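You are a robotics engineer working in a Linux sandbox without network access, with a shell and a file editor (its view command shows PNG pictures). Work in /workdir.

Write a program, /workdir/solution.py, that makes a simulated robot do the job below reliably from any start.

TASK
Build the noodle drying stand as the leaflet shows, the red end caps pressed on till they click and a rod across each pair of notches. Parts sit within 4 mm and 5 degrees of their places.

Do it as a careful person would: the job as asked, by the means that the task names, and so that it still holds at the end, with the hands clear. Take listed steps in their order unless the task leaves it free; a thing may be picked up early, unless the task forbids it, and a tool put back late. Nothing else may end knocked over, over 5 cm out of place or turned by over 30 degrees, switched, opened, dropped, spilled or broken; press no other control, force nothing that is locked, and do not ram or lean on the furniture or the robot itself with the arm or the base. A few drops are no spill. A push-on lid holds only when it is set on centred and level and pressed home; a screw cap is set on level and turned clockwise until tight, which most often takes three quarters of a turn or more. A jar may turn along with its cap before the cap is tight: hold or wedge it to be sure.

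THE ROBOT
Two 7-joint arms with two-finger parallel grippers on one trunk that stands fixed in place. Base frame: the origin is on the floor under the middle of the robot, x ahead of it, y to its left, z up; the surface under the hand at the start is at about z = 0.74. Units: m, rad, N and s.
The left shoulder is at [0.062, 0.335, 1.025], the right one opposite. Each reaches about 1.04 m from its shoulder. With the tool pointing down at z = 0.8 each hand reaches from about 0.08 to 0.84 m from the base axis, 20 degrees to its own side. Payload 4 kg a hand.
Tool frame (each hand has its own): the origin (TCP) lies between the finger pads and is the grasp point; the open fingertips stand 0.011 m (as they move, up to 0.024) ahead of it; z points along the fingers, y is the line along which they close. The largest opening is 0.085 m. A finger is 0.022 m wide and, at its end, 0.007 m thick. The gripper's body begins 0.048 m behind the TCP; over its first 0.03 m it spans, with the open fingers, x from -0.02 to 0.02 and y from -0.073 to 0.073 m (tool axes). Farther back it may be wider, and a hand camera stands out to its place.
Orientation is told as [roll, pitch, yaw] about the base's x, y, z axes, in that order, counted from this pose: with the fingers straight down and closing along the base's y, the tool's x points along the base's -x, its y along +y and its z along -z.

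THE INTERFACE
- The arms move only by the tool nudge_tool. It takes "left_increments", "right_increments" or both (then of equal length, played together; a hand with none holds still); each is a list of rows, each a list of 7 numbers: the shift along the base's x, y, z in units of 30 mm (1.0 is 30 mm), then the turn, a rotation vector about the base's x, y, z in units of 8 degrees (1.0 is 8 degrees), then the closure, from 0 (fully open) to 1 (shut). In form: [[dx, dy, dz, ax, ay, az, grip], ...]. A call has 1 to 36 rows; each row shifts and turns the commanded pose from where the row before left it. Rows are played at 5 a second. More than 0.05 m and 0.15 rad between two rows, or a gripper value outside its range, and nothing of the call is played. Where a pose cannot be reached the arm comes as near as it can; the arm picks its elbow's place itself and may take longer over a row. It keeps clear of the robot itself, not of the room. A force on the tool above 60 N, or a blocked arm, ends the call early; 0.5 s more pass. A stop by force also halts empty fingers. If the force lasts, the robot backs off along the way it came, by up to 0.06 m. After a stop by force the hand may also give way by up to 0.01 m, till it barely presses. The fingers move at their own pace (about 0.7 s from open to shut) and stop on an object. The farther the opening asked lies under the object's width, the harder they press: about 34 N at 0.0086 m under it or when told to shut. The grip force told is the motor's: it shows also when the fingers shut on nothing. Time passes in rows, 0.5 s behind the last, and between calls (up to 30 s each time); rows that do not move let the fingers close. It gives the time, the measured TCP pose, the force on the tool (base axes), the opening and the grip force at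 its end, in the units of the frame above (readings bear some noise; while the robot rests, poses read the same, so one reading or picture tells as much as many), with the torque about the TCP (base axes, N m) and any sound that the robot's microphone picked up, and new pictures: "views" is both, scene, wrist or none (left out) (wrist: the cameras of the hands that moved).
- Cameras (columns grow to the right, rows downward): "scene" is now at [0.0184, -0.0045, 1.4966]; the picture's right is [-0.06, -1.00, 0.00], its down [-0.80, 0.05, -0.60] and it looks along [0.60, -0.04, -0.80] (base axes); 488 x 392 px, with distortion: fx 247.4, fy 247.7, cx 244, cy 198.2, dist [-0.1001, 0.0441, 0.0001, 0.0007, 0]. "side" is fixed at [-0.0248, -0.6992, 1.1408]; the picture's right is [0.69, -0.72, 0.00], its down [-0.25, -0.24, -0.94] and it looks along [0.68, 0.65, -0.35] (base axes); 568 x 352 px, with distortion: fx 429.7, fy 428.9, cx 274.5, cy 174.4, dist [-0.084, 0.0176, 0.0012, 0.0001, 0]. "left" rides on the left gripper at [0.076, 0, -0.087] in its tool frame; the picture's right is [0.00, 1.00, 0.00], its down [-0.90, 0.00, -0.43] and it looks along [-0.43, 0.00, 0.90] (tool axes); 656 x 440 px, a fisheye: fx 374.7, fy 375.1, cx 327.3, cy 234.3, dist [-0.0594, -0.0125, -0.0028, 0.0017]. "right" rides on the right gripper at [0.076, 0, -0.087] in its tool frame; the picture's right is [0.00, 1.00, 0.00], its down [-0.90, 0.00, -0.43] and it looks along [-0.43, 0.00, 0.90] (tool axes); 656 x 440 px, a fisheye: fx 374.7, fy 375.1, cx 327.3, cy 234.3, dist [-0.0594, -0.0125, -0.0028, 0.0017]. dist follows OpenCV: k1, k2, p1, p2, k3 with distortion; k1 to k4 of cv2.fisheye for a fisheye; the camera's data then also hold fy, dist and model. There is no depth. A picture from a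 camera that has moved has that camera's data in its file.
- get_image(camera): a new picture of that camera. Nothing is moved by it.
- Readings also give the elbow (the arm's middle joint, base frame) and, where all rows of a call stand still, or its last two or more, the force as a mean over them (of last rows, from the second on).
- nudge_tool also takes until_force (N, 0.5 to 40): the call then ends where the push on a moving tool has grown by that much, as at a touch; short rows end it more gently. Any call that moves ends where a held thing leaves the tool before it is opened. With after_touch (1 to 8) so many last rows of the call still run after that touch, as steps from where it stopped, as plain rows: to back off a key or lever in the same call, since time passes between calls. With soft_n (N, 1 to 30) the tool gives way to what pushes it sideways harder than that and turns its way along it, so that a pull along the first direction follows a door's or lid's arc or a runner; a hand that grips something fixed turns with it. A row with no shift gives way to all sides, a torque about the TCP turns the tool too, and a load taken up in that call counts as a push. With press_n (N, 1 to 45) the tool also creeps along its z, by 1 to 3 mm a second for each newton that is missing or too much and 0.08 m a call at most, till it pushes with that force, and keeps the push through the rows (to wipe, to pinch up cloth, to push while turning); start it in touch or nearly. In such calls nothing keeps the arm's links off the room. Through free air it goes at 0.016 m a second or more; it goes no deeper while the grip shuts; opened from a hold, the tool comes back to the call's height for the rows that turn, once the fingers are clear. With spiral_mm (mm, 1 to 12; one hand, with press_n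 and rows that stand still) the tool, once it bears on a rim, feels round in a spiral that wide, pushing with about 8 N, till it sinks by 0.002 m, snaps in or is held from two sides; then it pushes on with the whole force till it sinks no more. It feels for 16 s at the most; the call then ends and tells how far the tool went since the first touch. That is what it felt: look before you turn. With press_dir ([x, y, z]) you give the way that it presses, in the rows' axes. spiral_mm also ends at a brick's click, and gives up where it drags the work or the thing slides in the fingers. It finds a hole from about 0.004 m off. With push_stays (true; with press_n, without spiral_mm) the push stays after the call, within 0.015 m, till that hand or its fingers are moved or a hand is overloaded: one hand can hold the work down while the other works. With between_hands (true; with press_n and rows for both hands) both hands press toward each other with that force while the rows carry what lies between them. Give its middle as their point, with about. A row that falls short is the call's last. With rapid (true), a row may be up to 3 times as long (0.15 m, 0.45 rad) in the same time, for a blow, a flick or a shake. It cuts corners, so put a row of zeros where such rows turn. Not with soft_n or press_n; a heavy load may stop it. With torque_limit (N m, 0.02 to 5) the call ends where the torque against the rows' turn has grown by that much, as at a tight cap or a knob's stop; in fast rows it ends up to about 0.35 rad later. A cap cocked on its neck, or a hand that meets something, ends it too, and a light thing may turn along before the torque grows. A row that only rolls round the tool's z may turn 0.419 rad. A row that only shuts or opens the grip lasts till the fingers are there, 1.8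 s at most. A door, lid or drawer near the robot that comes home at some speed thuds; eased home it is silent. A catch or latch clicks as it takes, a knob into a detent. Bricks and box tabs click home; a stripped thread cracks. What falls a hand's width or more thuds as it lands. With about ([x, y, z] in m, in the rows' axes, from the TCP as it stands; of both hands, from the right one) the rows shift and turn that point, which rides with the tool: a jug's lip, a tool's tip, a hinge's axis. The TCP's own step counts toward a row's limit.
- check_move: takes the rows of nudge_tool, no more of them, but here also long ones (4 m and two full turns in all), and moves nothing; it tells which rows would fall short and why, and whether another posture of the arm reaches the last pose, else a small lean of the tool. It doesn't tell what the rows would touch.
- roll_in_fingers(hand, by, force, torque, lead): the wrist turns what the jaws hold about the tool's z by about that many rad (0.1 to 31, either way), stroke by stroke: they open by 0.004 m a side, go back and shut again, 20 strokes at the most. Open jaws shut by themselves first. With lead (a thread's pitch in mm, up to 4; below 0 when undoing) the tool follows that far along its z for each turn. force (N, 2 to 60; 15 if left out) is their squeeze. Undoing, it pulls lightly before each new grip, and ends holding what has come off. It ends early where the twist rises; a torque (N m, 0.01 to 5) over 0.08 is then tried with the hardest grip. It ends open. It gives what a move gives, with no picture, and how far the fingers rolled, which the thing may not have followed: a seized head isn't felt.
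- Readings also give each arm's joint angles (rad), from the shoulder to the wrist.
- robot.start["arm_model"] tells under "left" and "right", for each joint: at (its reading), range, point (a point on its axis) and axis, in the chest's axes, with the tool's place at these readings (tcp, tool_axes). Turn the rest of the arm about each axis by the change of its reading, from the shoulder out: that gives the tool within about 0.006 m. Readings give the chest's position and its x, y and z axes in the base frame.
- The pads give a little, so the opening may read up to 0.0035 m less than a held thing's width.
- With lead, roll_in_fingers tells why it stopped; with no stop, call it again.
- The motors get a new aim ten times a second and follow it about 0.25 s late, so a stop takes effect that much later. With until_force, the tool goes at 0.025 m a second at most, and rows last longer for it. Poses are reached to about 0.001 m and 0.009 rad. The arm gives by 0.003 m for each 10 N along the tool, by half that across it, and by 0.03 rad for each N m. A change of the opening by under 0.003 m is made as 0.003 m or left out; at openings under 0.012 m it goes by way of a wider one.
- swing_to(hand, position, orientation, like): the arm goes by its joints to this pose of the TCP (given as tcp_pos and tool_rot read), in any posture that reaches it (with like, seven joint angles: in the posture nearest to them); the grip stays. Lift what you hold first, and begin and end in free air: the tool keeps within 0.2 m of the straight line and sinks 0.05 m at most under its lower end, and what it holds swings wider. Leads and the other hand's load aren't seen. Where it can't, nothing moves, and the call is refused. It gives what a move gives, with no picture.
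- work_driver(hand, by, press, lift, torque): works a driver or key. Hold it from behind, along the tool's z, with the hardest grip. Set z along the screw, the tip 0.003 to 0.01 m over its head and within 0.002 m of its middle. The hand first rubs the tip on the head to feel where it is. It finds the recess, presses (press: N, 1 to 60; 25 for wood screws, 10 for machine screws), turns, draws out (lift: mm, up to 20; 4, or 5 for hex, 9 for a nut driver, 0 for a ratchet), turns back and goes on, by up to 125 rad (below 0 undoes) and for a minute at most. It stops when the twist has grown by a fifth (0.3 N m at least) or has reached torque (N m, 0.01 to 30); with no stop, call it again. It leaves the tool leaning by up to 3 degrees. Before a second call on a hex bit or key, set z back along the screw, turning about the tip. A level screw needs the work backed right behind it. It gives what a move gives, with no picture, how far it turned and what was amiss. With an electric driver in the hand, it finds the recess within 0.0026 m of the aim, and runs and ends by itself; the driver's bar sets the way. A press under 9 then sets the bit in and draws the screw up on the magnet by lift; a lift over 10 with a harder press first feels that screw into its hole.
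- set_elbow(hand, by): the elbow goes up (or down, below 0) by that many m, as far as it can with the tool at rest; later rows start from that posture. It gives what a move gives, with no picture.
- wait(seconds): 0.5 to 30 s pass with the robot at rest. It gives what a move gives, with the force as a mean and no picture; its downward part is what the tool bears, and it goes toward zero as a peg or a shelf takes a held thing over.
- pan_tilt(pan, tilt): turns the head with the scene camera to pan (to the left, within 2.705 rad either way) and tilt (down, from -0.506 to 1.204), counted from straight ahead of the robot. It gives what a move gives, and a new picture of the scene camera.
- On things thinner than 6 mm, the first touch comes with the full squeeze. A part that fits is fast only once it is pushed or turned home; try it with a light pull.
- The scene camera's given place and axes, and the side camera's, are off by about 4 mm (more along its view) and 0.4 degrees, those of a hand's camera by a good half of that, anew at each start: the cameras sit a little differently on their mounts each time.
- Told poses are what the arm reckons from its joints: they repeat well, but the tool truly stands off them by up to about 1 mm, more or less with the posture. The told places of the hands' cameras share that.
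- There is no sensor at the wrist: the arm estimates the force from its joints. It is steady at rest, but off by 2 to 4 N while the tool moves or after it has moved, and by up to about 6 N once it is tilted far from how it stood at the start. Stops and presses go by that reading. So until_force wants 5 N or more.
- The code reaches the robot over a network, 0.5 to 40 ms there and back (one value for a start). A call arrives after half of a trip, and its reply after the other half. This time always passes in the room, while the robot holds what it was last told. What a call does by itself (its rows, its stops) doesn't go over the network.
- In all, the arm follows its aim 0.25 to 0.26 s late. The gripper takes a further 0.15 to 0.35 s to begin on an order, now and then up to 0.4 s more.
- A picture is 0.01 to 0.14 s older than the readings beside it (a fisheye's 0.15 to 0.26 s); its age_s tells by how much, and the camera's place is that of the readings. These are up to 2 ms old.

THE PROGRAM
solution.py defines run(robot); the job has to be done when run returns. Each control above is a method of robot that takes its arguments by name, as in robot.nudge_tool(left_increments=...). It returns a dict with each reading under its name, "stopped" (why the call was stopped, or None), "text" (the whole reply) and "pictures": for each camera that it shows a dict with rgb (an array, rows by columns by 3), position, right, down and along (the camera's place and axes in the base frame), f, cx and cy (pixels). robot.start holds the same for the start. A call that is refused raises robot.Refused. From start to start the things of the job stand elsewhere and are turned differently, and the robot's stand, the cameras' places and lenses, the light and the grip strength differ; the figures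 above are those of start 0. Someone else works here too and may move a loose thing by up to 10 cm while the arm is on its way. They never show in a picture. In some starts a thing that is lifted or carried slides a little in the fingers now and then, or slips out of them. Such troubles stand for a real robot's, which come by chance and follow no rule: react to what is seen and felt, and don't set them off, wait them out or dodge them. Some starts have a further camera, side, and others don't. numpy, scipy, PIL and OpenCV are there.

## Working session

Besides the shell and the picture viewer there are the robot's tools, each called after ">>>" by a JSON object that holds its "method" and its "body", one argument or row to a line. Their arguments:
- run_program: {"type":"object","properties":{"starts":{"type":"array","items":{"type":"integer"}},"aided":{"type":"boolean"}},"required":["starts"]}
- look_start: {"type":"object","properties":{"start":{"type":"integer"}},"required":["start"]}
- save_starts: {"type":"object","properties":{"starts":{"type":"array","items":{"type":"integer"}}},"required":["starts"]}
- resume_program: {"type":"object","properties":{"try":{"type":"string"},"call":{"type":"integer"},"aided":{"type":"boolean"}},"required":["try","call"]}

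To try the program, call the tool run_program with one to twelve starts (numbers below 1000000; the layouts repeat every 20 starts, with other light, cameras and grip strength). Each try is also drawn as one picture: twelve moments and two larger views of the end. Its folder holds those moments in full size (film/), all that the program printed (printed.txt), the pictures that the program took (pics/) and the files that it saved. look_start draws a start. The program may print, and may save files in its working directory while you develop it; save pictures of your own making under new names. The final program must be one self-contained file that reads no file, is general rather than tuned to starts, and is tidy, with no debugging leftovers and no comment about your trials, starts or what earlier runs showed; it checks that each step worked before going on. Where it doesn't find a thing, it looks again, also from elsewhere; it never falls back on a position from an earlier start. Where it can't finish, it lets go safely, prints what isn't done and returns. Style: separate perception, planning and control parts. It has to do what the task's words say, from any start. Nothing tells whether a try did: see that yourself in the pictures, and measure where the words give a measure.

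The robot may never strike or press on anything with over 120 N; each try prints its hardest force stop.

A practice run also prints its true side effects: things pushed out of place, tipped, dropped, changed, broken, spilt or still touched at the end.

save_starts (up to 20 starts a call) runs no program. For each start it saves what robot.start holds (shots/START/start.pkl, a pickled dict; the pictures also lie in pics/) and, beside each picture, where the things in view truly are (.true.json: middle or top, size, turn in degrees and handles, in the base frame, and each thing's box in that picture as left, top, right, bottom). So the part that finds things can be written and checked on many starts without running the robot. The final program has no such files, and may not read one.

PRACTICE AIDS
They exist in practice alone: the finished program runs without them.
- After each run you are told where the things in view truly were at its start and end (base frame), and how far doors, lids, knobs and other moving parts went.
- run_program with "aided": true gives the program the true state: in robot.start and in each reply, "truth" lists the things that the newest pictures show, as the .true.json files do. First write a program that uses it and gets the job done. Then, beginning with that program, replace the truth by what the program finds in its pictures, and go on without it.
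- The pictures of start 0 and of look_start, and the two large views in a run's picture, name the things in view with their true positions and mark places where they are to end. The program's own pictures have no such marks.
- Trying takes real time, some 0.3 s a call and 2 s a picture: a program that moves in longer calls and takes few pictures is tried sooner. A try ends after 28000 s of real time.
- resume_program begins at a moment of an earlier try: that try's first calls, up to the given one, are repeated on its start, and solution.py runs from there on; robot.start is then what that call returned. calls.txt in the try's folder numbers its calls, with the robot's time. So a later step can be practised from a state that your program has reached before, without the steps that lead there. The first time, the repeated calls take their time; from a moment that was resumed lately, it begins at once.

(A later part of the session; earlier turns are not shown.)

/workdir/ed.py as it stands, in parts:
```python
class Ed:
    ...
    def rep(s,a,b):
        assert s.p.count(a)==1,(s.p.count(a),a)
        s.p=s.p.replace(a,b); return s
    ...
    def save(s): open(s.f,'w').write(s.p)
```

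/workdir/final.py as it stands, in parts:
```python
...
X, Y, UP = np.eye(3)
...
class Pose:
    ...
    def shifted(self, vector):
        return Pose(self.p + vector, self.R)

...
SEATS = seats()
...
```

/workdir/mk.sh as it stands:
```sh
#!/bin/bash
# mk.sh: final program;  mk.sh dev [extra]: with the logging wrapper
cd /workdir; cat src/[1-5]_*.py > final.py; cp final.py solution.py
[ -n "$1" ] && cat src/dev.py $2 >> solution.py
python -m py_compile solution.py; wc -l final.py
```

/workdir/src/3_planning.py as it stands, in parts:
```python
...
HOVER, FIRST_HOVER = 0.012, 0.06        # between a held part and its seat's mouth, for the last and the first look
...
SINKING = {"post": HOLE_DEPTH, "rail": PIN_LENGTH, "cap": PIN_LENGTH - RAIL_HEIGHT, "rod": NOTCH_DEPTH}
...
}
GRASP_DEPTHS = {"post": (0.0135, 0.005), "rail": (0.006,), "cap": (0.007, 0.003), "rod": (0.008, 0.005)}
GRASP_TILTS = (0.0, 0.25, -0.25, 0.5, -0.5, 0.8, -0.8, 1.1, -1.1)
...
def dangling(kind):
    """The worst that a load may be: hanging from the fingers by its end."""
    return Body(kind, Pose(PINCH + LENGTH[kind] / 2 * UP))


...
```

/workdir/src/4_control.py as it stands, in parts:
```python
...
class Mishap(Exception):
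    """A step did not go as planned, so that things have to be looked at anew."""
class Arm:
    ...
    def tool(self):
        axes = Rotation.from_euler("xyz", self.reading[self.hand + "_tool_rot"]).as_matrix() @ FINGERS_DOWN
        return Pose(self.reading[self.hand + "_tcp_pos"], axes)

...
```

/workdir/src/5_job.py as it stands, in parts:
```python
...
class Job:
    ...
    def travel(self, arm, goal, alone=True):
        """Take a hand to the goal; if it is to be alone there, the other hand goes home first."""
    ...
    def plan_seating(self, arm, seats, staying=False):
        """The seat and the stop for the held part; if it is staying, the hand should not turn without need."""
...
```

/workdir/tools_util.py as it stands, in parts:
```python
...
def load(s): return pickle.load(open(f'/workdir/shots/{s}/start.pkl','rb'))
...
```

```bash
cd /workdir && cp -r src tmp/src_v5 && python - <<'E'
from ed import Ed
Ed('src/3_planning.py').rep('"rod": (0.008, 0.005)}','"rod": (0.014, 0.008, 0.005)}').save()
E
./mk.sh dev && sed -n 1,470p src/2_perception.py
```

```text
2338 final.py

# =============================================================================
# Perception: cameras, fitting the shapes' edges to pictures, finding things
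# =============================================================================

EDGE_CONTRAST = 0.030       # least change of colour per pixel, over the brightness, at an edge
DARK_FRINGE = 0.0003        # the width of a cap's border that is too dark to show red
WIDE_REACHES = (12, 8, 6, 4, 2)     # pixels within which edges are sought, round by round, from a rough pose
GOOD_FIT, SURE_FIT = 0.6, 0.75      # shares of a body's visible edges that the pictures show

# How far a fitted pose may stray from the expected one: shifts, then turns.
LYING_FLAT = np.array([0.01, 0.01, 0.0004, 0.003, 0.003, 0.1])          # about the room's axes
LYING_ANYHOW = np.array([0.01, 0.01, 0.01, 0.1, 0.1, 0.1])
UNDISTURBED = np.array([0.004, 0.004, 0.0006, 0.006, 0.006, 0.03])
SEATED = np.array([0.003, 0.003, 0.0015, 0.01, 0.01, 0.02])
AS_GRASPED = np.array([0.002, 0.0015, 0.0002, 0.004, 0.008, 0.004])     # about the tool's axes
SAGGED = np.array([0.002, 0.0015, 0.003, 0.01, 0.02, 0.01])
SLID = np.array([0.004, 0.0015, 0.004, 0.01, 0.05, 0.01])
HELD_OUT = np.array([0.003, 0.003, 0.001, 0.015, 0.015, 0.02])
MOUNT_ERROR = np.array([0.002, 0.002, 0.003, 0.004, 0.004, 0.004])
ARM_ERROR = np.array([0.0004, 0.0004, 0.0004, 0.001, 0.001, 0.001])
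TABLE_ERROR, TABLE_AS_TOLD = 0.01, 0.0003       # the latter once the table is seen to be about as high as told
SEAT_TOLERANCE = {"post": (0.004, 0.06), "rail": (0.004, 0.04), "cap": (0.005, 0.1), "rod": (0.003, 0.06)}

CAP_LEVELS = (0, 0.03, 0.015, 0.175)    # heights over the table on which caps are looked for
CLUTTER_HEIGHT = 0.06
MATERIAL = {"post": "tan", "rail": "brown", "cap": "red", "rod": "pale"}
BARREL = {"post": POST_LENGTH - PIN_LENGTH, "rail": RAIL_LENGTH, "rod": ROD_LENGTH}     # lengths of even thickness


class View:
    """A picture with its camera. A hand's picture also has that hand's pose and opening."""

    def __init__(self, picture, tool=None, opening=0.0):
        u, _, vt = np.linalg.svd(np.column_stack([picture[k] for k in ("right", "down", "along")]))
        self.told = self.pose = Pose(picture["position"], u @ vt)
        self.focal = np.array([picture["f"], picture.get("fy", picture["f"])])
        self.centre = np.array([picture["cx"], picture["cy"]])
        self.dist = np.r_[picture.get("dist", []), np.zeros(5)]
        self.fisheye = picture.get("model") == "fisheye"
        self.rgb = cv2.GaussianBlur(np.asarray(picture["rgb"], np.float32), (0, 0), 0.6)
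        self.tool, self.opening = tool, opening
        self.materials = {}

    def remount(self, error):
        """Correct the camera's told pose by a shift and a turn about its own axes."""
        self.pose = self.told @ Pose(error[:3], turn(error[3:6]))
        for stale in ("unblocked", "segments"):
            self.__dict__.pop(stale, None)
        return self

    def project(self, points):
        q, k = self.pose.unmap(points), self.dist
        x, y, z = q[..., 0], q[..., 1], q[..., 2]
        if self.fisheye:
            r = np.hypot(x, y) + 1e-12
            t = np.minimum(np.arctan2(r, z), 1.3)
            scale = t * np.polyval([k[3], k[2], k[1], k[0], 1], t * t) / r
            u, v = x * scale, y * scale
        else:
            x, y = x / np.maximum(z, 1e-3), y / np.maximum(z, 1e-3)
            r2 = x * x + y * y
            scale = np.polyval([k[4], k[1], k[0], 1], r2)
            u = x * scale + 2 * k[2] * x * y + k[3] * (r2 + 2 * x * x)
            v = y * scale + 2 * k[3] * x * y + k[2] * (r2 + 2 * y * y)
        return np.stack([u, v], -1) * self.focal + self.centre

    def in_frame(self, pixels, border=3):
        size = np.array(self.rgb.shape[1::-1])
        return ((pixels > border) & (pixels < size - 1 - border)).all(-1)

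    def sample(self, pixels, image=None):
        """The picture's values at a two-dimensional array of pixel places."""
        pixels = np.clip(pixels, -9999, 9999).astype(np.float32)
        return cv2.remap(self.rgb if image is None else image, pixels[..., 0], pixels[..., 1],
                         cv2.INTER_LINEAR, borderMode=cv2.BORDER_REPLICATE)

    def hidden(self, points, solids, margin):
        """Which of the points lie behind one of the solids."""
        hidden = np.zeros(len(points), bool)
        if len(points) and len(solids):
            rays = unit(points - self.pose.p)
            centres = np.array([solid.pose.p for solid in solids]) - self.pose.p
            radii = np.linalg.norm([solid.half for solid in solids], axis=1) + margin
            misses = (centres ** 2).sum(1) - (rays @ centres.T).max(0) ** 2
            for solid in itertools.compress(solids, misses < radii ** 2):
                hidden |= solid.hides(self.pose.p, points, margin)
        return hidden

    def redness(self):
        """A picture in which a cap's outline shows but its shading does not."""
        red, green = self.rgb[..., 0], self.rgb[..., 1]
        return np.dstack([200 * np.clip((red - green) / (red + green + 20), 0, 0.5), np.full_like(red, 100)])

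    def gradient(self):
        """The relative change of the brightness per pixel, to the right and downward."""
        return np.dstack(np.gradient(np.log(cv2.GaussianBlur(self.rgb.mean(-1), (0, 0), 0.8) + 20))[::-1])

    def clear_of(self, solids, margin):
        """One where none of the solids, grown by a margin in pixels, is in the picture, else zero."""
        mask = np.ones(self.rgb.shape[:2], np.float32)
        for solid in solids:
            skin = solid.skin(0.01)
            skin = skin[self.pose.unmap(skin)[:, 2] > 0.03]
            if len(skin) > 2:
                cv2.fillConvexPoly(mask, cv2.convexHull(self.project(skin).astype(np.int32)), 0)
        return cv2.erode(mask, np.ones((2 * margin + 1,) * 2, np.uint8))

    def unblocked(self):
        """One where the hand's own fingers are not in the picture, else zero."""
        fingers = finger_solids(millimetres(self.opening)) if self.tool else ()
        return self.clear_of([solid.placed(self.tool) for solid, _ in fingers], 4)

    def segments(self):
        """The picture's straight edges, each as the rays through its two ends."""
        u, v = np.meshgrid(np.arange(-480, 481), np.arange(-330, 331))
        flat = self.sample(self.project(self.pose.map(np.dstack([u, v, np.full(u.shape, self.focal[0])]))))
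        grey = np.clip(110 * np.log((flat[..., 1:].mean(-1) + 30) / 30), 0, 255).astype(np.uint8)
        lines = cv2.createLineSegmentDetector(cv2.LSD_REFINE_STD, quant=1.0).detect(grey)[0]
        ends = (np.zeros(0) if lines is None else lines).reshape(-1, 2, 2) - (480, 330)
        rays = unit(np.dstack([ends, np.full((len(ends), 2), self.focal[0])])) @ self.pose.R.T
        return rays[np.linalg.norm(rays[:, 0] - rays[:, 1], axis=1) > 0.04]

    def between_fingers(self, points):
        return self.tool is not None and np.abs(self.tool.unmap(points)[:, 1]) < self.opening / 2 + 0.0015

    def shows(self, pixels):
        free = self.sample(pixels.reshape(-1, pixels.shape[-2], 2), self.unblocked) > 0.99
        return self.in_frame(pixels) & free.reshape(pixels.shape[:-1])


# ---- the edges of the shapes: rows of (point, direction, whether it marks an end) ----

def line_edge(a, b, step=0.006, end=False):
    a, b = np.array(a, float), np.array(b, float)
    count = max(int(np.linalg.norm(b - a) / step), 1)
    points = a + np.outer((np.arange(count) + 0.5) / count, b - a)
    return np.c_[points, np.tile(unit(b - a), (count, 1)), np.full(count, end)]


def ring_edge(pose, radius, count=20, end=True):
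    angles = np.linspace(0, 2 * np.pi, count, endpoint=False)
    spokes = np.c_[np.cos(angles), np.sin(angles), 0 * angles]
    return np.c_[pose.map(radius * spokes), np.cross(UP, spokes) @ pose.R.T, np.full(count, end)]


def loop_edge(corners, step, end=False):
    return np.vstack([line_edge(a, b, step, end) for a, b in zip(corners, np.roll(corners, -1, 0))])


def flank_edges(radius, z0, z1, eye, step=0.006):
    """The two lines along which a cylinder turns away from the eye."""
    middle = np.arctan2(eye[1], eye[0])
    spread = np.arccos(min(radius / np.hypot(eye[0], eye[1]), 1))
    flanks = [radius * heading(middle + s * spread) for s in (1, -1)]
    return np.vstack([line_edge(f + z0 * UP, f + z1 * UP, step) for f in flanks])


@functools.lru_cache(None)
def cap_surface():
    """Points on a cap's rim and on its rounded end."""
    radius, bends = CAP_RADIUS - DARK_FRINGE, np.linspace(0, np.pi / 2, 6)
    rings = zip(np.r_[-CAP_LENGTH / 2, CAP_LENGTH / 2 - CAP_ROUNDING * (1 - np.sin(bends))],
                np.r_[radius, radius - CAP_ROUNDING * (1 - np.cos(bends))])
    return np.vstack([ring_edge(Pose(z * UP), r, 48)[:, :3] for z, r in rings])


def cap_outline(eye, count=40):
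    """Evenly spaced points on a cap's outline as seen from the eye. Every other one counts as an end."""
    sight = Pose(eye, axes_along(-eye))
    seen = sight.unmap(cap_surface())
    flat = seen[:, :2] / seen[:, 2:]
    hull = cv2.convexHull(flat.astype(np.float32), returnPoints=False)[:, 0]
    hull = np.r_[hull, hull[0]]
    way = np.r_[0, np.cumsum(np.linalg.norm(np.diff(flat[hull], axis=0), axis=1))]
    marks = np.linspace(0, way[-1], count, endpoint=False)
    outline = np.column_stack([np.interp(marks, way, values) for values in np.c_[cap_surface(), flat][hull].T])
    directions = unit(np.roll(outline[:, 3:], -1, 0) - np.roll(outline[:, 3:], 1, 0)) @ sight.R.T[:2]
    return np.c_[outline[:, :3], directions, np.arange(count) % 2]


SQUARE = np.array([(1, 1), (1, -1), (-1, -1), (-1, 1)])


@functools.lru_cache(None)
def fixed_edges(kind):
    if kind == "base":
        top = np.c_[SQUARE, np.ones(4)] * BASE_SIZE / 2
        holes = [ring_edge(Pose((x * HOLE_X, y * HOLE_Y, top[0, 2])), HOLE_RADIUS) for x, y in SQUARE]
        return np.vstack([loop_edge(top, 0.008), *holes])
    if kind == "leaflet":
        sheet = np.c_[np.zeros(4), SQUARE * (LEAFLET_WIDTH / 2, LEAFLET_HEIGHT / 2) + (0, LEAFLET_HEIGHT / 2)]
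        return loop_edge(sheet @ turn(LEAFLET_LEAN * Y).T, 0.01)
    if kind == "rail":
        h, w, l = RAIL_HEIGHT / 2, RAIL_WIDTH / 2, RAIL_LENGTH / 2
        edges = [line_edge((-h, s * w, -l), (-h, s * w, l)) for s in (1, -1)]
        edges += [line_edge((h, s * w, a), (h, s * w, b)) for s in (1, -1) for a, b in rail_teeth()]
        edges += [line_edge((h, -w, z), (h, w, z), end=True) for z in rail_teeth().ravel()[1:-1]]
        for s in (1, -1):
            edges.append(loop_edge(np.c_[SQUARE * (h, w), np.full(4, s * l)], 0.004, True))
            edges += [ring_edge(Pose((x, 0, s * HOLE_Y), axes_along(X)), 0.0055, 12) for x in (h, -h)]
        return np.vstack(edges)
    rings = {
        "post": [(-POST_LENGTH / 2, POST_RADIUS), (SHOULDER, POST_RADIUS), (POST_LENGTH / 2, PIN_TIP_RADIUS)],
        "rod": [(z, ROD_RADIUS) for z in both(ROD_LENGTH)],
    }
    return np.vstack([ring_edge(Pose(z * UP), radius) for z, radius in rings[kind]])


def edges_from(eye, piece):
    """A piece's fixed edges and its flanks as seen from the eye, in the room's frame."""
    eye = piece.pose.unmap(eye)
    edges = [cap_outline(eye) if piece.kind == "cap" else fixed_edges(piece.kind)]
    if piece.kind in ("post", "rod"):
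        for solid in SOLIDS[piece.kind]:
            z0, z1 = solid.pose.p[2] - solid.half[2], solid.pose.p[2] + solid.half[2]
            edges.append(flank_edges(solid.half[0], z0 + 0.002, z1 - 0.003, eye, min(0.006, (z1 - z0) / 10)))
    edges = np.vstack(edges)
    edges = np.c_[piece.pose.map(edges[:, :3]), edges[:, 3:6] @ piece.pose.R.T, edges[:, 6]]
    return edges[edges[:, 2] > RACK_TOP] if piece.kind == "post" and is_upright(piece) else edges


def visible_edges(view, body, others):
    """The body's edge points that the view can see, with their directions and end marks."""
    edges = np.vstack([edges_from(view.pose.p, piece) for piece in body.pieces()])
    edges = edges[np.abs((unit(edges[:, :3] - view.pose.p) * edges[:, 3:6]).sum(1)) < 0.9 + (edges[:, 6] == 0)]
    pixels = view.project(edges[:, :3])
    edges = edges[view.shows(pixels) | view.in_frame(pixels) & view.between_fingers(edges[:, :3])]
    if body.kind != "cap":
        edges = edges[~view.hidden(edges[:, :3], body.solids(), -0.0004)]
    edges = edges[~view.hidden(edges[:, :3], others, 0.0008)]
    return edges[:, :3], edges[:, 3:6], edges[:, 6] > 0


def edge_normals(view, points, directions):
    return unit(view.project(points + 0.001 * directions) - view.project(points))[:, ::-1] * (1, -1)


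def edge_profiles(view, image, points, directions, offsets):
    """Each edge point's normal in the picture, and the image's change and level along that normal."""
    pixels, normals = view.project(points), edge_normals(view, points, directions)
    along = normals[:, ::-1] * (1, -1)
    steps = np.r_[offsets[0] - 1, offsets[0] - 0.5, offsets, offsets[-1] + 0.5, offsets[-1] + 1]
    places = pixels[:, None] + steps[:, None] * normals[:, None]
    colours = sum(view.sample(places + a * along[:, None], image) for a in (-1.5, 0, 1.5)) / 3
    change = np.linalg.norm(colours[:, 4:] - colours[:, :-4], axis=2) / 2
    return normals, change, np.linalg.norm(colours[:, 2:-2], axis=2) + 40


class Matches:
    """For each visible edge point of a body, the picture's edge within reach (pixels) of it."""

    def __init__(self, view, body, others, reach):
        self.view, self.slack = view, 0.0008 if body.kind == "cap" else 0.0005
        self.points, directions, self.ends = visible_edges(view, body, others)
        self.found = np.zeros(len(self.points), bool)
        self.offsets = np.zeros(len(self.points))
        self.normals = np.zeros((len(self.points), 2))
        if not len(self.points):
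            return
        steps = np.arange(-reach - 0.5, reach + 0.6, 0.5)
        image = view.redness if body.kind == "cap" else view.rgb
        self.normals, change, level = edge_profiles(view, image, self.points, directions, steps)
        before, here, after = change[:, :-2], change[:, 1:-1], change[:, 2:]
        contrast = here / level[:, 1:-1]
        peaks = (here >= before) & (here > after) & (contrast > EDGE_CONTRAST)
        merit = peaks * np.sqrt(contrast) * np.exp(-(steps[1:-1] / reach) ** 2)
        best = np.arange(len(merit)), merit.argmax(1)
        curve = np.minimum(before[best] + after[best] - 2 * here[best], -1e-6)
        self.found = peaks[best]
        self.offsets = (steps[1:-1][best[1]] + 0.25 * (before[best] - after[best]) / curve) * self.found

    def hits(self):
        """Which points have their edge close by, once the whole picture is shifted to suit them."""
        normals = self.normals * self.found[:, None]
        shift = robust_step(normals, self.offsets, np.zeros(2), np.full(2, 0.7), 3.0)
        slack = self.slack * self.view.focal[0] / np.linalg.norm(self.points - self.view.pose.p, axis=1)
        return self.found & (np.abs(self.offsets - normals @ shift) < np.maximum(slack, 1.2))

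    def slopes(self, frame):
        """How the offsets shrink as the body shifts along, and turns about, the frame's axes."""
        pixels = self.view.project(self.points)
        push = np.column_stack([((self.view.project(self.points + 1e-4 * a) - pixels) * self.normals).sum(1)
                                for a in np.eye(3)]) * self.found[:, None] / 1e-4
        return np.c_[push @ frame.R, np.cross(self.points - frame.p, push) @ frame.R]


def robust_step(slopes, offsets, so_far, leeway, reach):
    """The step that best removes the offsets, heedless of stray ones, with so_far + step in the leeway."""
    step = np.zeros(len(leeway))
    for softness in (reach, reach / 2, reach / 3, reach / 3):
        weighted = slopes.T / (1 + ((offsets - slopes @ step) / softness) ** 2) ** 2
        step = np.linalg.solve(weighted @ slopes + np.diag(leeway ** -2.0),
                               weighted @ offsets - so_far / leeway ** 2)
    return step


class Fit:
    """A body at its fitted pose, and how well the pictures bear that out."""

    def __init__(self, body, views, others):
        self.body, self.pose = body, body.pose
        matches = [Matches(view, body, others, 3.0) for view in views]
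        hits = np.concatenate([m.hits() for m in matches])
        ends = np.concatenate([m.ends for m in matches])
        self.count = len(hits)
        self.sides = hits[~ends].sum() / ((~ends).sum() + 1)
        self.ends = (hits[ends].sum() + 1.5) / (ends.sum() + 3)
        self.support = 0.6 * self.sides + 0.4 * self.ends

    @property
    def good(self):
        return self.support > GOOD_FIT and self.sides > 0.52 and self.ends > 0.4


def fit_body(body, views, others=(), leeway=UNDISTURBED, axes=np.eye(3), reaches=(6, 4, 2, 2)):
    """Shift and turn a body, within the leeway about the given axes, till its edges match."""
    def moved(x):
        return Pose(body.pose.p + axes @ x[:3], turn(axes @ x[3:]) @ body.pose.R)

    x = np.zeros(6)
    for reach in reaches:
        start = moved(x)
        matches = [Matches(view, body.at(start), others, reach) for view in views]
        slopes = np.vstack([m.slopes(Pose(start.p, axes)) for m in matches])
        x = x + robust_step(slopes, np.concatenate([m.offsets for m in matches]), x, leeway, reach)
    return Fit(body.at(moved(x)), views, others)


def most_convincing(fits):
    """The fit that explains the most edges and claims the fewest that are not there. The first is favoured."""
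    return max(fits, key=lambda fit: (fit.support - 0.5 + 0.03 * (fit is fits[0])) * fit.count, default=None)


def scan(body, views, others):
    """A long body, moved to where its edges are strongest: each end across and up, then all of it along."""
    def pairs(reach):
        return np.array(list(itertools.product(np.linspace(-reach, reach, 13), repeat=2)))

    across = unit(np.cross(body.pose.axis, UP))
    slides = np.repeat(np.linspace(-0.04, 0.04, 41)[:, None], 2, axis=1)
    length = LENGTH[body.kind]
    for way, shifts in ((across, pairs(0.012)), (body.pose.axis, slides), (UP, pairs(0.015)), (across, pairs(0.006))):
        score = -50 * np.abs(shifts).sum(1)
        for view in views:
            points, directions, _ = visible_edges(view, body, others)
            if len(points):
                along = body.pose.unmap(points)[:, 2] / length
                places = points + (shifts @ [0.5 - along, 0.5 + along])[..., None] * way
                slopes = view.sample(view.project(places), view.gradient) * edge_normals(view, points, directions)
                score += ramp(np.abs(slopes.sum(-1)), 0.01, 0.06).sum(1)
        tail, head = shifts[score.argmax()]
        body = body.at(Pose(body.pose.p + (tail + head) / 2 * way,
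                            axes_along(length * body.pose.axis + (head - tail) * way, body.pose.R[:, 0])))
    return body


# ---- coarse finding, on maps of level planes ----

class Plan:
    """A square grid on the table, about a centre."""

    def __init__(self, centre, radius, step):
        self.step, self.size = step, 2 * int(radius / step) + 1
        self.centre = np.array([centre[0], centre[1], 0])

    def points(self, z, angle=0.0):
        """The grid at a height, turned by the angle: rows run along that heading."""
        ticks = (np.arange(self.size) - self.size // 2) * self.step
        return (self.centre + z * UP + ticks[None, :, None] * heading(angle)
                + ticks[:, None, None] * heading(angle + np.pi / 2))

    def turned(self, image, angle):
        """A map made on the unturned grid, as on the grid turned by the angle."""
        warp = cv2.getRotationMatrix2D((self.size // 2, self.size // 2), np.degrees(angle), 1)
        return cv2.warpAffine(image, warp, (self.size, self.size))

    def place(self, row, column, z, angle=0.0):
        u, v = (column - self.size // 2) * self.step, (row - self.size // 2) * self.step
        return self.centre + z * UP + u * heading(angle) + v * heading(angle + np.pi / 2)

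    def mean(self, image, length, width):
        return cv2.blur(image, tuple(2 * int(d / self.step / 2) + 1 for d in (length, width)))

    def peaks(self, score, spacing, least, most):
        """(score, row, column) of the highest separate peaks."""
        tops = score >= cv2.dilate(score, np.ones((2 * int(spacing / self.step) + 1,) * 2, np.uint8))
        rows, columns = np.nonzero(tops & (score > least))
        return sorted(zip(score[rows, columns], rows, columns), reverse=True)[:most]


def ramp(value, low, high):
    return np.clip((value - low) / (high - low), 0, 1).astype(np.float32)


def colour_map(view, points):
    """The view's colours at a grid of points, and where it shows them."""
    pixels = view.project(points)
    return view.sample(pixels), view.shows(pixels)


def table_colour(views, base):
    """The table's colour, as the views' camera sees it to both sides of the base."""
    grid = Plan(base.p, 0.3, 0.005).points(base.p[2] - BASE_SIZE[2] / 2)
    outside = np.abs(base.unmap(grid)[..., :2]) - BASE_SIZE[:2] / 2
    beside = (outside[..., 0] < 0) & (outside[..., 1] > 0.02)
    maps = [colour_map(view, grid) for view in views]
    colours = np.vstack([colours[shown & beside] for colours, shown in maps])
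    low, high = np.percentile(colours[:, 0], (20, 50))
    return np.median(colours[(colours[:, 0] >= low) & (colours[:, 0] <= high)], axis=0)


def materials(rgb, table):
    """How much each pixel looks like each material, by its colour against the table's."""
    bright, green, blue = np.moveaxis(np.log((rgb + 4) / (table + 4)), -1, 0)
    red, blue = bright - green, blue - green
    wood = np.maximum(ramp(bright, -0.1, 0.1) * ramp(-blue, 0.07, 0.14), ramp(bright, 0.6, 0.7) * (blue < 0))
    coloured = ramp(np.hypot(red, blue), 0.25, 0.3) * ramp(np.maximum(bright, green), 0.1, 0.3)
    pale = ramp(bright, 0.4, 0.6) * ramp(-red, 0.0, 0.03) * ramp(-blue, -0.07, -0.02)
    slopes = np.linalg.norm([np.gradient(c) for c in np.moveaxis(np.log(rgb + 30), -1, 0)], axis=(0, 1))
    return {
        "edge": ramp(cv2.dilate(slopes, np.ones((3, 3))), 0.02, 0.12),
        "pale": pale,
        "tan": wood * (1 - pale) * (red < 0.35),
        "brown": wood * ramp(red, 0.05, 0.1) * (red < 0.35),
        "red": ramp(red, 0.35, 0.55) * ramp(-blue, -0.45, -0.3) * ramp(bright, -1.0, -0.7),
        "white": ramp(green, 0.5, 0.7) * ramp(blue - red, 0.1, 0.2),
        "thing": np.maximum(wood, coloured),
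    }


def share(views, points, material, blockers=()):
    """For a grid of points, the share of the views showing them that see the material there."""
    pixels = [view.project(points) for view in views]
    shown = np.array([view.shows(p) for view, p in zip(views, pixels)])
    seen = shown * np.array([view.sample(p, view.materials[material]) for view, p in zip(views, pixels)])
    if blockers:
        where = seen.sum(0) > 1
        shown[:, where] &= ~np.array([view.hidden(points[where], blockers, 0) for view in views])
    return ((shown * seen).sum(0) / np.maximum(shown.sum(0), 2)).astype(np.float32)


def shading_slopes(views, points):
    """On a grid of points, the views' mean change of brightness from row to row and column to column."""
    total = count = 0
    for view in views:
        colours, shown = colour_map(view, points)
        slopes = np.dstack(np.gradient(np.log(colours.sum(-1) + 30)))
        total, count = total + shown[..., None] * slopes, count + shown[..., None]
    return (total / np.maximum(count, 2)).astype(np.float32)


def find_base(view):
    """The base's rough pose: the oblong of its size that is warmest in colour against its border."""
    plan = Plan((0.52, 0), 0.6, 0.004)
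    top = NOMINAL_TABLE + BASE_SIZE[2]
    colours, shown = colour_map(view, plan.points(top))
    warmth = (colours[..., 0] - colours[..., 2]) * shown
    candidates = []
    for angle in np.radians(np.arange(-90, 90, 3)):
        image = plan.turned(warmth, angle)
        score = 2 * plan.mean(image, *BASE_SIZE[:2]) - plan.mean(image, *BASE_SIZE[:2] + 0.04)
        row, column = np.unravel_index(score.argmax(), score.shape)
        place = plan.place(row, column, top - BASE_SIZE[2] / 2, angle)
        candidates.append((score.max(), Pose(place, turn(angle * UP))))
    return max(candidates, key=lambda c: c[0])[1]
```

```bash
cd /workdir && sed -n 470,930p src/2_perception.py
```

```text
    return max(candidates, key=lambda c: c[0])[1]


def find_leaflet(views, base):
    """The leaflet behind the base, from the line along which its white foot meets the table."""
    plan, table = Plan(base.p, 0.5, 0.004), base.p[2] - BASE_SIZE[2] / 2
    white = share(views, plan.points(table), "white")
    ahead = np.arctan2(base.R[1, 0], base.R[0, 0])
    candidates = []
    for angle in ahead + np.radians(np.arange(-20, 21)):
        strips = plan.mean(plan.turned(white, angle), 0.008, LEAFLET_WIDTH)
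        score = np.roll(strips, -2, 1) - np.roll(strips, 2, 1)
        row, column = np.unravel_index(score.argmax(), score.shape)
        candidates.append((score.max(), Pose(plan.place(row, column, table, angle), turn(angle * UP))))
    strength, pose = max(candidates, key=lambda c: c[0])
    if strength < 0.3:
        return None
    return fit_body(Body("leaflet", pose), views, (), LYING_FLAT, reaches=(10, 6, 4, 2)).body


def guess_standing_posts(views, plan, table):
    """Where a post may stand: at every height, brown between two edges as far apart as its own."""
    feet = plan.points(table)
    likely = share(views, feet + 0.14 * UP, "brown") > 0.2
    feet = feet[likely][:30000, None]
    total = count = 0
    for view, z in itertools.product(views if len(feet) else (), np.linspace(0.04, 0.14, 5)):
        aside = POST_RADIUS * unit(np.cross(UP, feet - view.pose.p))
        pixels = [view.project(feet + z * UP + s * aside) for s in (0, 1, -1)]
        flanks = np.minimum(*(view.sample(p, view.materials["edge"]) for p in pixels[1:]))
        shown = view.shows(pixels[0])
        total, count = total + shown * flanks * view.sample(pixels[0], view.materials["brown"]), count + shown
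    score = np.zeros(likely.shape, np.float32)
    score.flat[np.flatnonzero(likely)[:30000]] = total / np.maximum(count, 10)
    for _, row, column in plan.peaks(score, 0.02, 0.08, 8):
        yield Pose(plan.place(row, column, table + POST_LENGTH / 2))


def guess_level_rails(views, plan, level):
    """Where a rail may lie on a level: between two straight edges as long and as far apart as its own."""
    z, shift = level + RAIL_HEIGHT / 2, int(round(RAIL_WIDTH / 2 / plan.step))
    slopes, colour = shading_slopes(views, plan.points(level + RAIL_HEIGHT)), share(views, plan.points(z), "brown")
    best, best_angle = np.zeros((2, plan.size, plan.size), np.float32)
    for angle in np.radians(np.arange(0, 180, 2)):
        across = plan.turned(slopes[..., 0] * np.cos(angle) - slopes[..., 1] * np.sin(angle), angle)
        edges = np.abs(plan.mean(across, RAIL_LENGTH, 0.004))
        inside = ramp(plan.mean(plan.turned(colour, angle), RAIL_LENGTH, 0.006), 0.3, 1)
        score = plan.turned(inside * np.minimum(np.roll(edges, shift, 0), np.roll(edges, -shift, 0)), -angle)
        best_angle[score > best] = angle
        best = np.maximum(best, score)
    peaks = plan.peaks(best, 0.008, 0.008, 200)
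    poses = [Pose(plan.place(row, column, z), axes_along(heading(best_angle[row, column]))) for _, row, column in peaks]
    return distinct(poses, 0.015)[:8]


def distinct(poses, spacing):
    """Of the poses of long parts, those that do not repeat the line of an earlier one."""
    kept = []
    for pose in poses:
        stretch = pose.map(np.outer(both(0.1), UP))
        if all(np.abs(other.unmap(stretch) * (1, 1, 0.05)).max() > spacing for other in kept):
            kept.append(pose)
    return kept


def cap_poses(place):
    """A cap standing at a place, and lying there in any direction."""
    return [Pose(place)] + [Pose(place, axes_along(heading(angle))) for angle in np.arange(6) * np.pi / 6]


def guess_caps(views, plan, table, blockers):
    """Groups of poses at which a cap may be, the likeliest first: one group for each red spot."""
    for z in table + CAP_RADIUS + np.array(CAP_LEVELS):
        red = share(views, plan.points(z), "red", blockers)
        score = plan.mean(red, 0.018, 0.018) - plan.mean(red, 0.06, 0.06)
        for _, row, column in plan.peaks(score, 0.014, 0.2, 8):
            yield cap_poses(plan.place(row, column, z))


class Flanks:
    """The straight edges in some views that may bound a long part of a kind, and bound no known one.

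    Each has its view, its eye, its two rays, and the plane (normal, offset) in which the part's axis then lies.
    """

    def __init__(self, kind, views, known):
        tips = [piece.pose.map(np.outer(both(LENGTH[kind]), UP))
                for body in known for piece in body.pieces() if piece.kind == kind]
        rows = []
        for i, view in enumerate(views):
            rays = np.vstack([view.segments, view.segments[:, ::-1]])
            normals = unit(np.cross(rays[:, 0], rays[:, 1]))
            along = np.linspace(0.1, 0.9, 5)[:, None]
            inside = view.project(view.pose.p + rays[:, :1] * along + rays[:, 1:] * (1 - along)
                                  + 0.009 * normals[:, None])
            colour = (view.sample(inside, view.materials[MATERIAL[kind]]) * view.shows(inside)).mean(1)
            steep = np.abs(normals[:, 2])
            radii = THICKNESS[kind] / 2 * (0.95 * (steep + np.sqrt(1 - steep ** 2)) if kind == "rail" else steep ** 0)
            keep = colour > 0.4
            for ends in tips:
                keep &= np.abs((ends - view.pose.p) @ normals.T - radii).max(0) > 0.0025
            rows += [(i, view.pose.p, *row) for row in zip(rays[keep], normals[keep], radii[keep])]
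        self.views, self.eyes, self.rays, self.normals, self.radii = map(np.array, zip(*rows, (0, UP, (X, X), UP, 0)))
        self.offsets = (self.normals * self.eyes).sum(1) + self.radii

    def crossings(self, seed):
        """For each flank, the two ends of the stretch of axis that it has in common with the seed flank."""
        start = self.eyes[seed] + self.radii[seed] * self.normals[seed]
        depths = (self.offsets - self.normals @ start)[:, None] / (self.normals @ self.rays[seed].T + 1e-9)
        return start + depths[..., None] * self.rays[seed]

    def spans(self, chosen, middles, axes):
        """From where to where the chosen flanks run along each line (or along their own one)."""
        rays, away = self.rays[chosen], (self.eyes[chosen] - middles)[..., None, :]
        slant = (rays * axes[..., None, :]).sum(-1)
        return ((away * axes[..., None, :]).sum(-1) - slant * (away * rays).sum(-1)) / (1 - slant ** 2 + 1e-9)


def trace_stick(kind, flanks, seed, table):
    """The line that most flanks bear out along with the seed flank: (score, pose of the barrel, those flanks)."""
    length, ends = BARREL[kind], flanks.crossings(seed)
    middles, axes = ends.mean(1), unit(ends[:, 1] - ends[:, 0])
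    spans = flanks.spans(slice(None), middles, axes)
    near = np.flatnonzero((np.abs(ends[..., 2] - table - 0.11) < 0.11).all(1) & (np.abs(spans) < length).all(1)
                          & (np.linalg.norm(ends[:, 1] - ends[:, 0], axis=1) < length + 0.01)
                          & (flanks.views != flanks.views[seed]))
    if not len(near):
        return 0, None, near
    middles, axes = middles[near, None], axes[near, None]
    near = np.r_[near, np.flatnonzero((flanks.views == flanks.views[seed])
                                      & (np.abs(flanks.normals @ flanks.normals[seed]) > 0.98))]
    spans = flanks.spans(near, middles, axes)
    misses = ((flanks.normals[near] * middles).sum(-1) - flanks.offsets[near])[..., None] \
        + spans * (flanks.normals[near] * axes).sum(-1)[..., None]
    agree = (np.abs(misses).max(-1) < THICKNESS[kind] / 8) & (np.abs(spans) < length).all(-1)
    lengths, sides = np.ptp(spans, axis=-1) * agree, spans[..., 0] < spans[..., 1]
    best = np.sqrt(((lengths * sides).sum(1) + 0.01) * ((lengths * ~sides).sum(1) + 0.01)).argmax()
    ticks = np.arange(-length, length, 0.004)
    cover = np.zeros((flanks.views.max() + 1, 2, len(ticks)))
    for flank, span, side in itertools.compress(zip(near, np.sort(spans[best]), sides[best]), agree[best]):
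        cover[flanks.views[flank], int(side), (ticks > span[0]) & (ticks < span[1])] = 1
    profile = (cover.min(1) + 0.25 * cover.max(1)).sum(0)
    window = np.convolve(profile, np.ones(int(length / 0.004)) / (length / 0.004), "same")
    middle = ticks[window > 0.98 * window.max()].mean() if window.any() else 0
    return window.max(), Pose(middles[best, 0] + middle * axes[best, 0], axes_along(axes[best, 0])), near[agree[best]]


def trace_sticks(kind, views, table, known):
    """Where the barrel of a long part may be, however it lies or leans: the likeliest first."""
    flanks = Flanks(kind, views, known)
    angles = np.linalg.norm(flanks.rays[:, 0] - flanks.rays[:, 1], axis=1)
    traces, spent = [], angles < 0.1
    for seed in np.argsort(-angles):
        if not spent[seed]:
            traces.append(trace_stick(kind, flanks, seed, table))
            spent[traces[-1][2]] |= traces[-1][0] > 0.4 * len(views)
    traces.sort(key=lambda trace: -trace[0])
    return distinct([pose for score, pose, _ in traces if score > 0.5 + 0.02 * len(views)], 0.004)


def guesses(kind, views, plan, table, known):
    """Groups of poses at which a part may be, the likeliest first: one group for each place.

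    The known bodies, the stand first, may grow in number meanwhile.
    """
    if kind == "cap":
        yield from guess_caps(views, plan, table, solids_of(known))
        return
    if kind == "post":
        yield from ([pose] for pose in guess_standing_posts(views, plan, table))
    turns = {"rod": [0 * X], "post": [0 * X, np.pi * X], "rail": np.outer(np.arange(4), np.pi / 2 * UP)}[kind]
    ways = [Pose().spun(way) @ Pose((LENGTH[kind] - BARREL[kind]) / 2 * UP) for way in turns]
    for level in (table, table + BASE_SIZE[2]) if kind == "rail" else ():
        yield from ([pose @ way for way in ways] for pose in guess_level_rails(views, plan, level))
    count = None
    while count != len(known):
        count = len(known)
        for pose in trace_sticks(kind, views, table, known):
            standing = kind == "post" and abs(pose.axis[2]) > 0.99
            yield [Pose((*pose.p[:2], table + POST_LENGTH / 2))] if standing else [pose @ way for way in ways]
    yield from ([known[0].pose @ seat] for seat in SEATS[kind])


def spine(body):
    return body.pose.map(np.outer(np.linspace(-0.4, 0.4, 9) * LENGTH[body.kind], UP))


def is_upright(part):
    return abs(part.pose.axis[2]) > 0.85


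def overlap(part, other):
    return np.percentile(other.distance(spine(part)), 30) < THICKNESS[part.kind] / 2 - 0.003


def has_its_colour(body, views, blockers):
    return share(views, spine(body)[None], MATERIAL[body.kind], blockers).mean() > 0.35


def settle(part, views, others, table):
    """A found part, put straight where it very nearly stands or lies flat, and a cap the right way round."""
    kind, pose = part.kind, part.pose
    leeway = {"cap": 0.7, "post": 0.04}.get(kind, 0.03)
    upright = np.hypot(*pose.axis[:2]) < leeway
    if not upright and abs(pose.axis[2]) > 1.03 * leeway:
        return part
    axis = unit(pose.axis * ((0, 0, 1) if upright else (1, 1, 0)))
    ways = [axes_along(axis) @ turn(quarter * np.pi / 2 * UP) for quarter in range(4)]
    axes = max(ways, key=lambda R: R[:, 0] @ pose.R[:, 0])
    if kind == "rail" and axes[:, 0] @ pose.R[:, 0] < 0.97:
        return part
    half = np.ptp(part_points(kind) @ axes[2]) / 2
    heights = table + half + np.array([0, BASE_SIZE[2]])
    z = next((z for z in heights if abs(z - pose.p[2]) < (0.01 if kind == "cap" else 0.004)), pose.p[2])
    ways = [Pose((*pose.p[:2], z), axes).spun(flip * X) for flip in (0, np.pi)[:1 + (kind == "cap")]]
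    parts = [fit_body(part.at(way), views, others, LYING_FLAT * (1, 1, 0.1, 0.01, 0.01, 2)).body for way in ways]
    return max(parts, key=lambda cap: hollowness(cap, views, others)) if kind == "cap" else parts[0]


def hollowness(cap, views, others):
    """How much the end that should be open looks it: below zero if plain, zero if not in sight."""
    face = cap.pose @ Pose(-CAP_LENGTH / 2 * UP)
    rings = np.array([ring_edge(face, radius, 12)[:, :3] for radius in (0.0025, 0.0075)])
    ratios = []
    for view in views:
        colours, shown = colour_map(view, rings)
        if unit(face.p - view.pose.p) @ face.axis > 0.25 and shown.all() and not view.hidden(rings[0], others, 0).any():
            ratios.append(np.divide(*colours[..., 0].mean(1)))
    return 0.8 - np.median(ratios) if ratios else 0.0


def could_be_there(part, table, known):
    """Whether a part is not in the table, in a known body or behind the leaflet."""
    for body in known:
        inside = body.pose.unmap(part.pose.p)
        behind = inside[0] > inside[2] * np.tan(LEAFLET_LEAN) - 0.005 and abs(inside[1]) < LEAFLET_WIDTH / 2
        if overlap(part, body) or body.kind == "leaflet" and behind:
            return False
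    lowest = part.pose.map(part_points(part.kind))[:, 2].min()
    return lowest > table - 0.012 and part.pose.p[2] > table + THICKNESS[part.kind] / 2 - 0.005


def examine(trials, views, table, known):
    """The best fit that starts from one of some trial bodies at one place, or None if there is no good one."""
    kind, solids = trials[0].kind, solids_of(known)
    slack = 0.01 + 0.2 * LENGTH[kind] * abs(trials[0].pose.axis[2])
    if not could_be_there(trials[0], table - slack, known) or not has_its_colour(trials[0], views, solids):
        return None
    views = [view for view in views if view.shows(view.project(spine(trials[0])[None])).mean() > 0.3]
    if len(views) < 2:
        return None
    fits = [fit_body(trial, views, solids, LYING_ANYHOW) for trial in trials]
    if kind == "cap":
        poses = cap_poses(most_convincing(fits).pose.p)
        fits = [fit_body(Body(kind, pose), views, solids, LYING_ANYHOW) for pose in poses]
    elif kind == "post" and is_upright(trials[0]):
        if not fits[0].good:
            fits += [fit_body(trial, views, solids, LYING_FLAT, reaches=WIDE_REACHES) for trial in trials]
    elif kind == "rail" or max(fit.sides for fit in fits) > 0.45 and not is_upright(trials[0]):
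        fits += [fit_body(scan(trial, views, solids), views, solids, LYING_ANYHOW) for trial in trials]
    fit = most_convincing([fit for fit in fits if could_be_there(fit.body, table, known)])
    return fit if fit and fit.good and has_its_colour(fit.body, views, solids) else None


def find_parts(kind, wanted, views, plan, table, known, last_seen, suspicion):
    """Up to so many parts of a kind, other than the known bodies, and whether all of them are sure.

    They are sought first where parts were last seen. Doubtful ones count only if no sure ones do.
    suspicion(part) tells what speaks against a part.
    """
    bodies, doubtful = list(known), []

    def take(fit):
        if len(bodies) < len(known) + wanted and could_be_there(fit.body, table, bodies):
            bodies.append(settle(fit.body, views, solids_of(bodies), table))

    places = [[part.pose] for part in last_seen if part.kind == kind]
    for poses in itertools.chain(places, guesses(kind, views, plan, table, bodies)) if wanted else ():
        fit = examine([Body(kind, pose) for pose in poses], views, table, bodies)
        if fit:
            merit = fit.support - 0.1 * suspicion(fit.body)
            if merit > SURE_FIT - 0.1 * is_upright(fit.body):
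                take(fit)
            else:
                doubtful.append((merit, fit))
        if len(bodies) == len(known) + wanted:
            break
    sure = len(bodies) == len(known) + wanted
    for _, fit in sorted(doubtful, key=lambda pair: -pair[0]):
        take(fit)
    return bodies[len(known):], sure


def find_clutter(views, plan, table, known):
    """Points in the low things on the table: those at which the views see a thing that is no known body."""
    grids = [plan.points(table + z) for z in np.arange(0.004, CLUTTER_HEIGHT, 0.007)]
    seen, shown = np.zeros((2, len(grids), plan.size, plan.size))
    for view in views:
        clear = view.clear_of(solids_of(known), 3) * view.unblocked
        image = np.dstack([clear * view.materials["thing"], 0.85 * clear + 0.15 * view.unblocked])
        for i, pixels in enumerate(map(view.project, grids)):
            values = view.sample(pixels, image) * view.in_frame(pixels)[..., None]
            seen[i], shown[i] = seen[i] + values[..., 0], shown[i] + values[..., 1]
    filled = (seen > 0.85 * np.maximum(shown, 2.2)).astype(np.uint8)
    return np.vstack([grid[cv2.morphologyEx(layer, cv2.MORPH_OPEN, np.ones((2, 2), np.uint8)) > 0]
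                      for grid, layer in zip(grids, filled)])


def calibrate(views, base):
    """The mounting error of the views' camera and the base's pose, from views of the base.

    Besides these, each view gets a small error of its own, for the arm's posture.
    """
    loose = LYING_FLAT + [0.01, 0.01, 0.005, 0, 0, 0]
    leeway = np.r_[MOUNT_ERROR, 0.02, 0.02, TABLE_ERROR, 1e-5, 1e-5, 0.1, np.tile(ARM_ERROR, len(views))]
    x = np.zeros(len(leeway))
    for view in views:
        view.remount(x[:6])
    fits = [fit_body(Body("base", base), [view], (), loose, reaches=WIDE_REACHES) for view in views]
    used = [(view, fit.pose) for view, fit in zip(views, fits) if fit.sides > 0.8 and fit.count > 60]
    if len(used) < 5:
        return None
    views, poses = zip(*used)
    base = Pose((*base.p[:2], NOMINAL_TABLE + BASE_SIZE[2] / 2), base.R)
    for attempt in range(4):
        if attempt == 2 and abs(x[8]) < 0.005:
            leeway[8] = TABLE_AS_TOLD
        common = Pose(base.p + x[6:9], turn(x[9:12]) @ base.R)
        slopes, offsets = [], []
        for i, (view, pose) in enumerate(zip(views, poses)):
            m, mine = Matches(view, Body("base", pose), (), 2.0), slice(12 + 6 * i, 18 + 6 * i)
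            rows = np.zeros((len(m.points), len(x)))
            rows[:, :6], rows[:, 6:12] = -m.slopes(view.pose), m.slopes(Pose(common.p))
            rows[:, mine] = m.slopes(Pose(view.tool.p))
            lead = np.r_[pose.p - common.p, turn_vector(pose.R @ common.R.T)]
            slopes.append(rows)
            offsets.append(m.offsets + rows[:, 6:12] @ lead - rows[:, mine] @ x[mine])
        x = x + robust_step(np.vstack(slopes), np.concatenate(offsets), x, leeway, 20.0)
        common = Pose(base.p + x[6:9], turn(x[9:12]) @ base.R)
        poses = [fit_body(Body("base", common), [view.remount(x[:6])], reaches=(4, 2)).pose for view in views]
    return x[:6], common


def fit_load(load, view):
    """The held part's fit in the room's frame. It may have sagged, swung or slid between the pads."""
    def fits(poses, leeway):
        return [fit_body(load.at(view.tool @ pose), [view], (), leeway, view.tool.R, (8, 6, 4, 2)) for pose in poses]

    def merit(fit):
        shift = fit.pose.p - view.tool.map(load.pose.p)
        return fit.support - 20 * np.linalg.norm(shift[:2]) - 8 * max(shift[2], 0)

    def swung(angle):
        return Pose(PINCH, turn(angle * Y)) @ load.pose.shifted(-PINCH)

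    sags = [swung(angle).shifted(rise * view.tool.R[2])
            for angle in (0, 0.1, -0.1) for rise in np.arange(-0.015, 0.01, 0.003)]
    plain, sagged = fits([load.pose], AS_GRASPED)[0], max(fits(sags, SAGGED), key=merit)
    best = sagged if merit(sagged) > merit(plain) + 0.07 else plain
    if plain.good or best.support > 0.8:
        return best
    places = np.linspace(*both(LENGTH[load.kind] - 0.008), int(LENGTH[load.kind] / 0.01) + 1)
    slides = [Pose(PINCH - place * pose.axis, pose.R)
              for pose in map(swung, np.linspace(-1.65, 1.65, 23)) for place in places]
    slid = most_convincing(fits(slides, SLID))
    return slid if slid.support > max(best.support + 0.07, 0.7) else best


def misfit(part, wanted):
    """How far and by what angle a part is off the wanted one."""
    along = part.pose.axis @ wanted.pose.axis
    angle = np.arccos(np.clip(abs(along) if part.kind in ("rail", "rod") else along, -1, 1))
    return np.array([np.linalg.norm(part.pose.p - wanted.pose.p), angle])


class Bench:
    """What is known of the table and of the things on it."""

    def __init__(self, base):
        self.table = base.p[2] - BASE_SIZE[2] / 2
        self.stand, self.leaflet, self.loose = Body("base", base), None, []
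        self.clutter = np.zeros((0, 3))
        self.fixtures, self.area = cKDTree(self.clutter), None
        self.phantoms = []          # parts that a close look did not find where they were thought to be

    def bodies(self, but=None):
        return [body for body in [self.stand, self.leaflet, *self.loose] if body and body is not but]

    def is_in_the_way(self, part):
        """Whether a loose part lies on the base or right beside it."""
        return (np.abs(self.stand.pose.unmap(spine(part))[:, :2]) < BASE_SIZE[:2] / 2 + 0.01).all(1).any()

    def floor_under(self, part):
        on_base = (np.abs(self.stand.pose.unmap(part.pose.p)[:2]) < BASE_SIZE[:2] / 2).all()
        return self.table + BASE_SIZE[2] * on_base

    def lacking(self, kind):
        """How many parts of a kind are neither in the stand nor found."""
        return (len(SEATS[kind]) - sum(seat[0] == kind for seat in self.stand.filled)
                - sum(part.kind == kind for part in self.loose))

    def suspicion(self, part):
        """How many signs there are that a part has been taken for something else."""
        refuted = sum(overlap(part, other) for other in self.phantoms if other.kind == part.kind)
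        on_fixture = np.mean(self.fixtures.query(spine(part))[0] < 0.005) > 0.7
        printed = bool(self.leaflet) and self.leaflet.distance(spine(part)).max() < 0.03
        return refuted + int(on_fixture) + int(printed and part.pose.p[2] > self.table + 0.04)

    def refit_stand(self, views, others=(), search=False):
        """Bring the stand's pose up to date, and tell whether it was seen."""
        others = [*others, *solids_of(self.bodies(self.stand))]
        fit = fit_body(self.stand, views, others)
        for view in views if search else ():
            if fit.sides < 0.6:
                rough = find_base(view)
                rough = max((rough, rough.spun(np.pi * UP)), key=lambda pose: pose.R[:, 0] @ self.stand.pose.R[:, 0])
                fit = fit_body(self.stand.at(Pose([*rough.p[:2], self.stand.pose.p[2]], rough.R)), views, (),
                               LYING_FLAT, reaches=WIDE_REACHES)
        if fit.sides >= 0.6:
            self.stand = fit.body
        return fit.sides >= 0.6

    def check_seat(self, seat, views):
        """Mark a seat as filled or empty where the pictures show it clearly, and tell whether it is filled."""
        wanted, rest = self.stand.seated(seat), self.stand.without(seat)
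        fit = fit_body(wanted, views, rest.solids(), SEATED)
        trust = 1.4 if seat in self.stand.filled and len(views) > 1 else 1
        in_place = (misfit(fit.body, wanted) / trust < SEAT_TOLERANCE[seat[0]]).all()
        if fit.good and in_place:
            self.stand = self.stand.including(seat)
        elif fit.good or fit.count > 20 and (fit.sides < 0.4 or seat[0] == "rod" and fit.ends < 0.3):
            self.stand = rest
        return seat in self.stand.filled

    def survey(self, views):
        """Find everything anew, and tell whether all parts were found for sure."""
        last_seen, self.loose, all_sure = self.loose, [], True
        if not self.refit_stand(views, search=True):
            return False
        for seat in ORDER:
            self.check_seat(seat, views)
        self.leaflet = find_leaflet(views, self.stand.pose) or self.leaflet
        plan = Plan(self.stand.pose.p + 0.05 * Y, 0.55, 0.002)
        for kind in ("rail", "rod", "post", "cap"):
            parts, sure = find_parts(kind, self.lacking(kind), views, plan, self.table, self.bodies(),
                                     last_seen, self.suspicion)
            self.loose, all_sure = self.loose + parts, all_sure and sure
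        self.clutter = find_clutter(views, Plan(plan.centre, 0.6, 0.004), self.table, self.bodies())
        return all_sure

    def note_layout(self):
        """Remember what is no part of the kit, and where there is table for sure: amid the kit as it was laid out."""
        self.fixtures = cKDTree(self.clutter)
        points = [part.pose.map(part_points(part.kind))[::7, :2] for part in [self.stand, *self.loose]]
        if self.leaflet:
            points.append(self.leaflet.pose.map(np.outer(both(LEAFLET_WIDTH), Y))[:, :2])
        self.area = Delaunay(np.vstack(points))
```

```bash
cd /workdir && cat > src/x_ease.py <<'E'

# ---- practice only: pretend that loads hang askew ----
_place = Job.place
def place(job, arm, seats):
    if not hasattr(job, 'rng'):
        job.rng = np.random.default_rng(int(abs(job.robot.start['left_tcp_pos'][2]) * 1e4))
        job.todo = {k: int(job.rng.integers(len(SEATS[k]))) + 1 for k in SEATS}
    if job.todo.get(arm.load.kind) == len(seats):
        kind = arm.load.kind; del job.todo[kind]
        seat, stop = job.plan_seating(arm, seats)
        job.travel(arm, stop.tool.shifted((SINKING[kind] + FIRST_HOVER) * UP))
        arm.sure_of_load = False
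        if job.rng.uniform() < 0.6: arm.load = dangling(kind)
        raise Mishap('PRETEND ' + kind)
    return _place(job, arm, seats)
Job.place = place
E
./mk.sh dev src/x_ease.py
```

```text
2338 final.py
```

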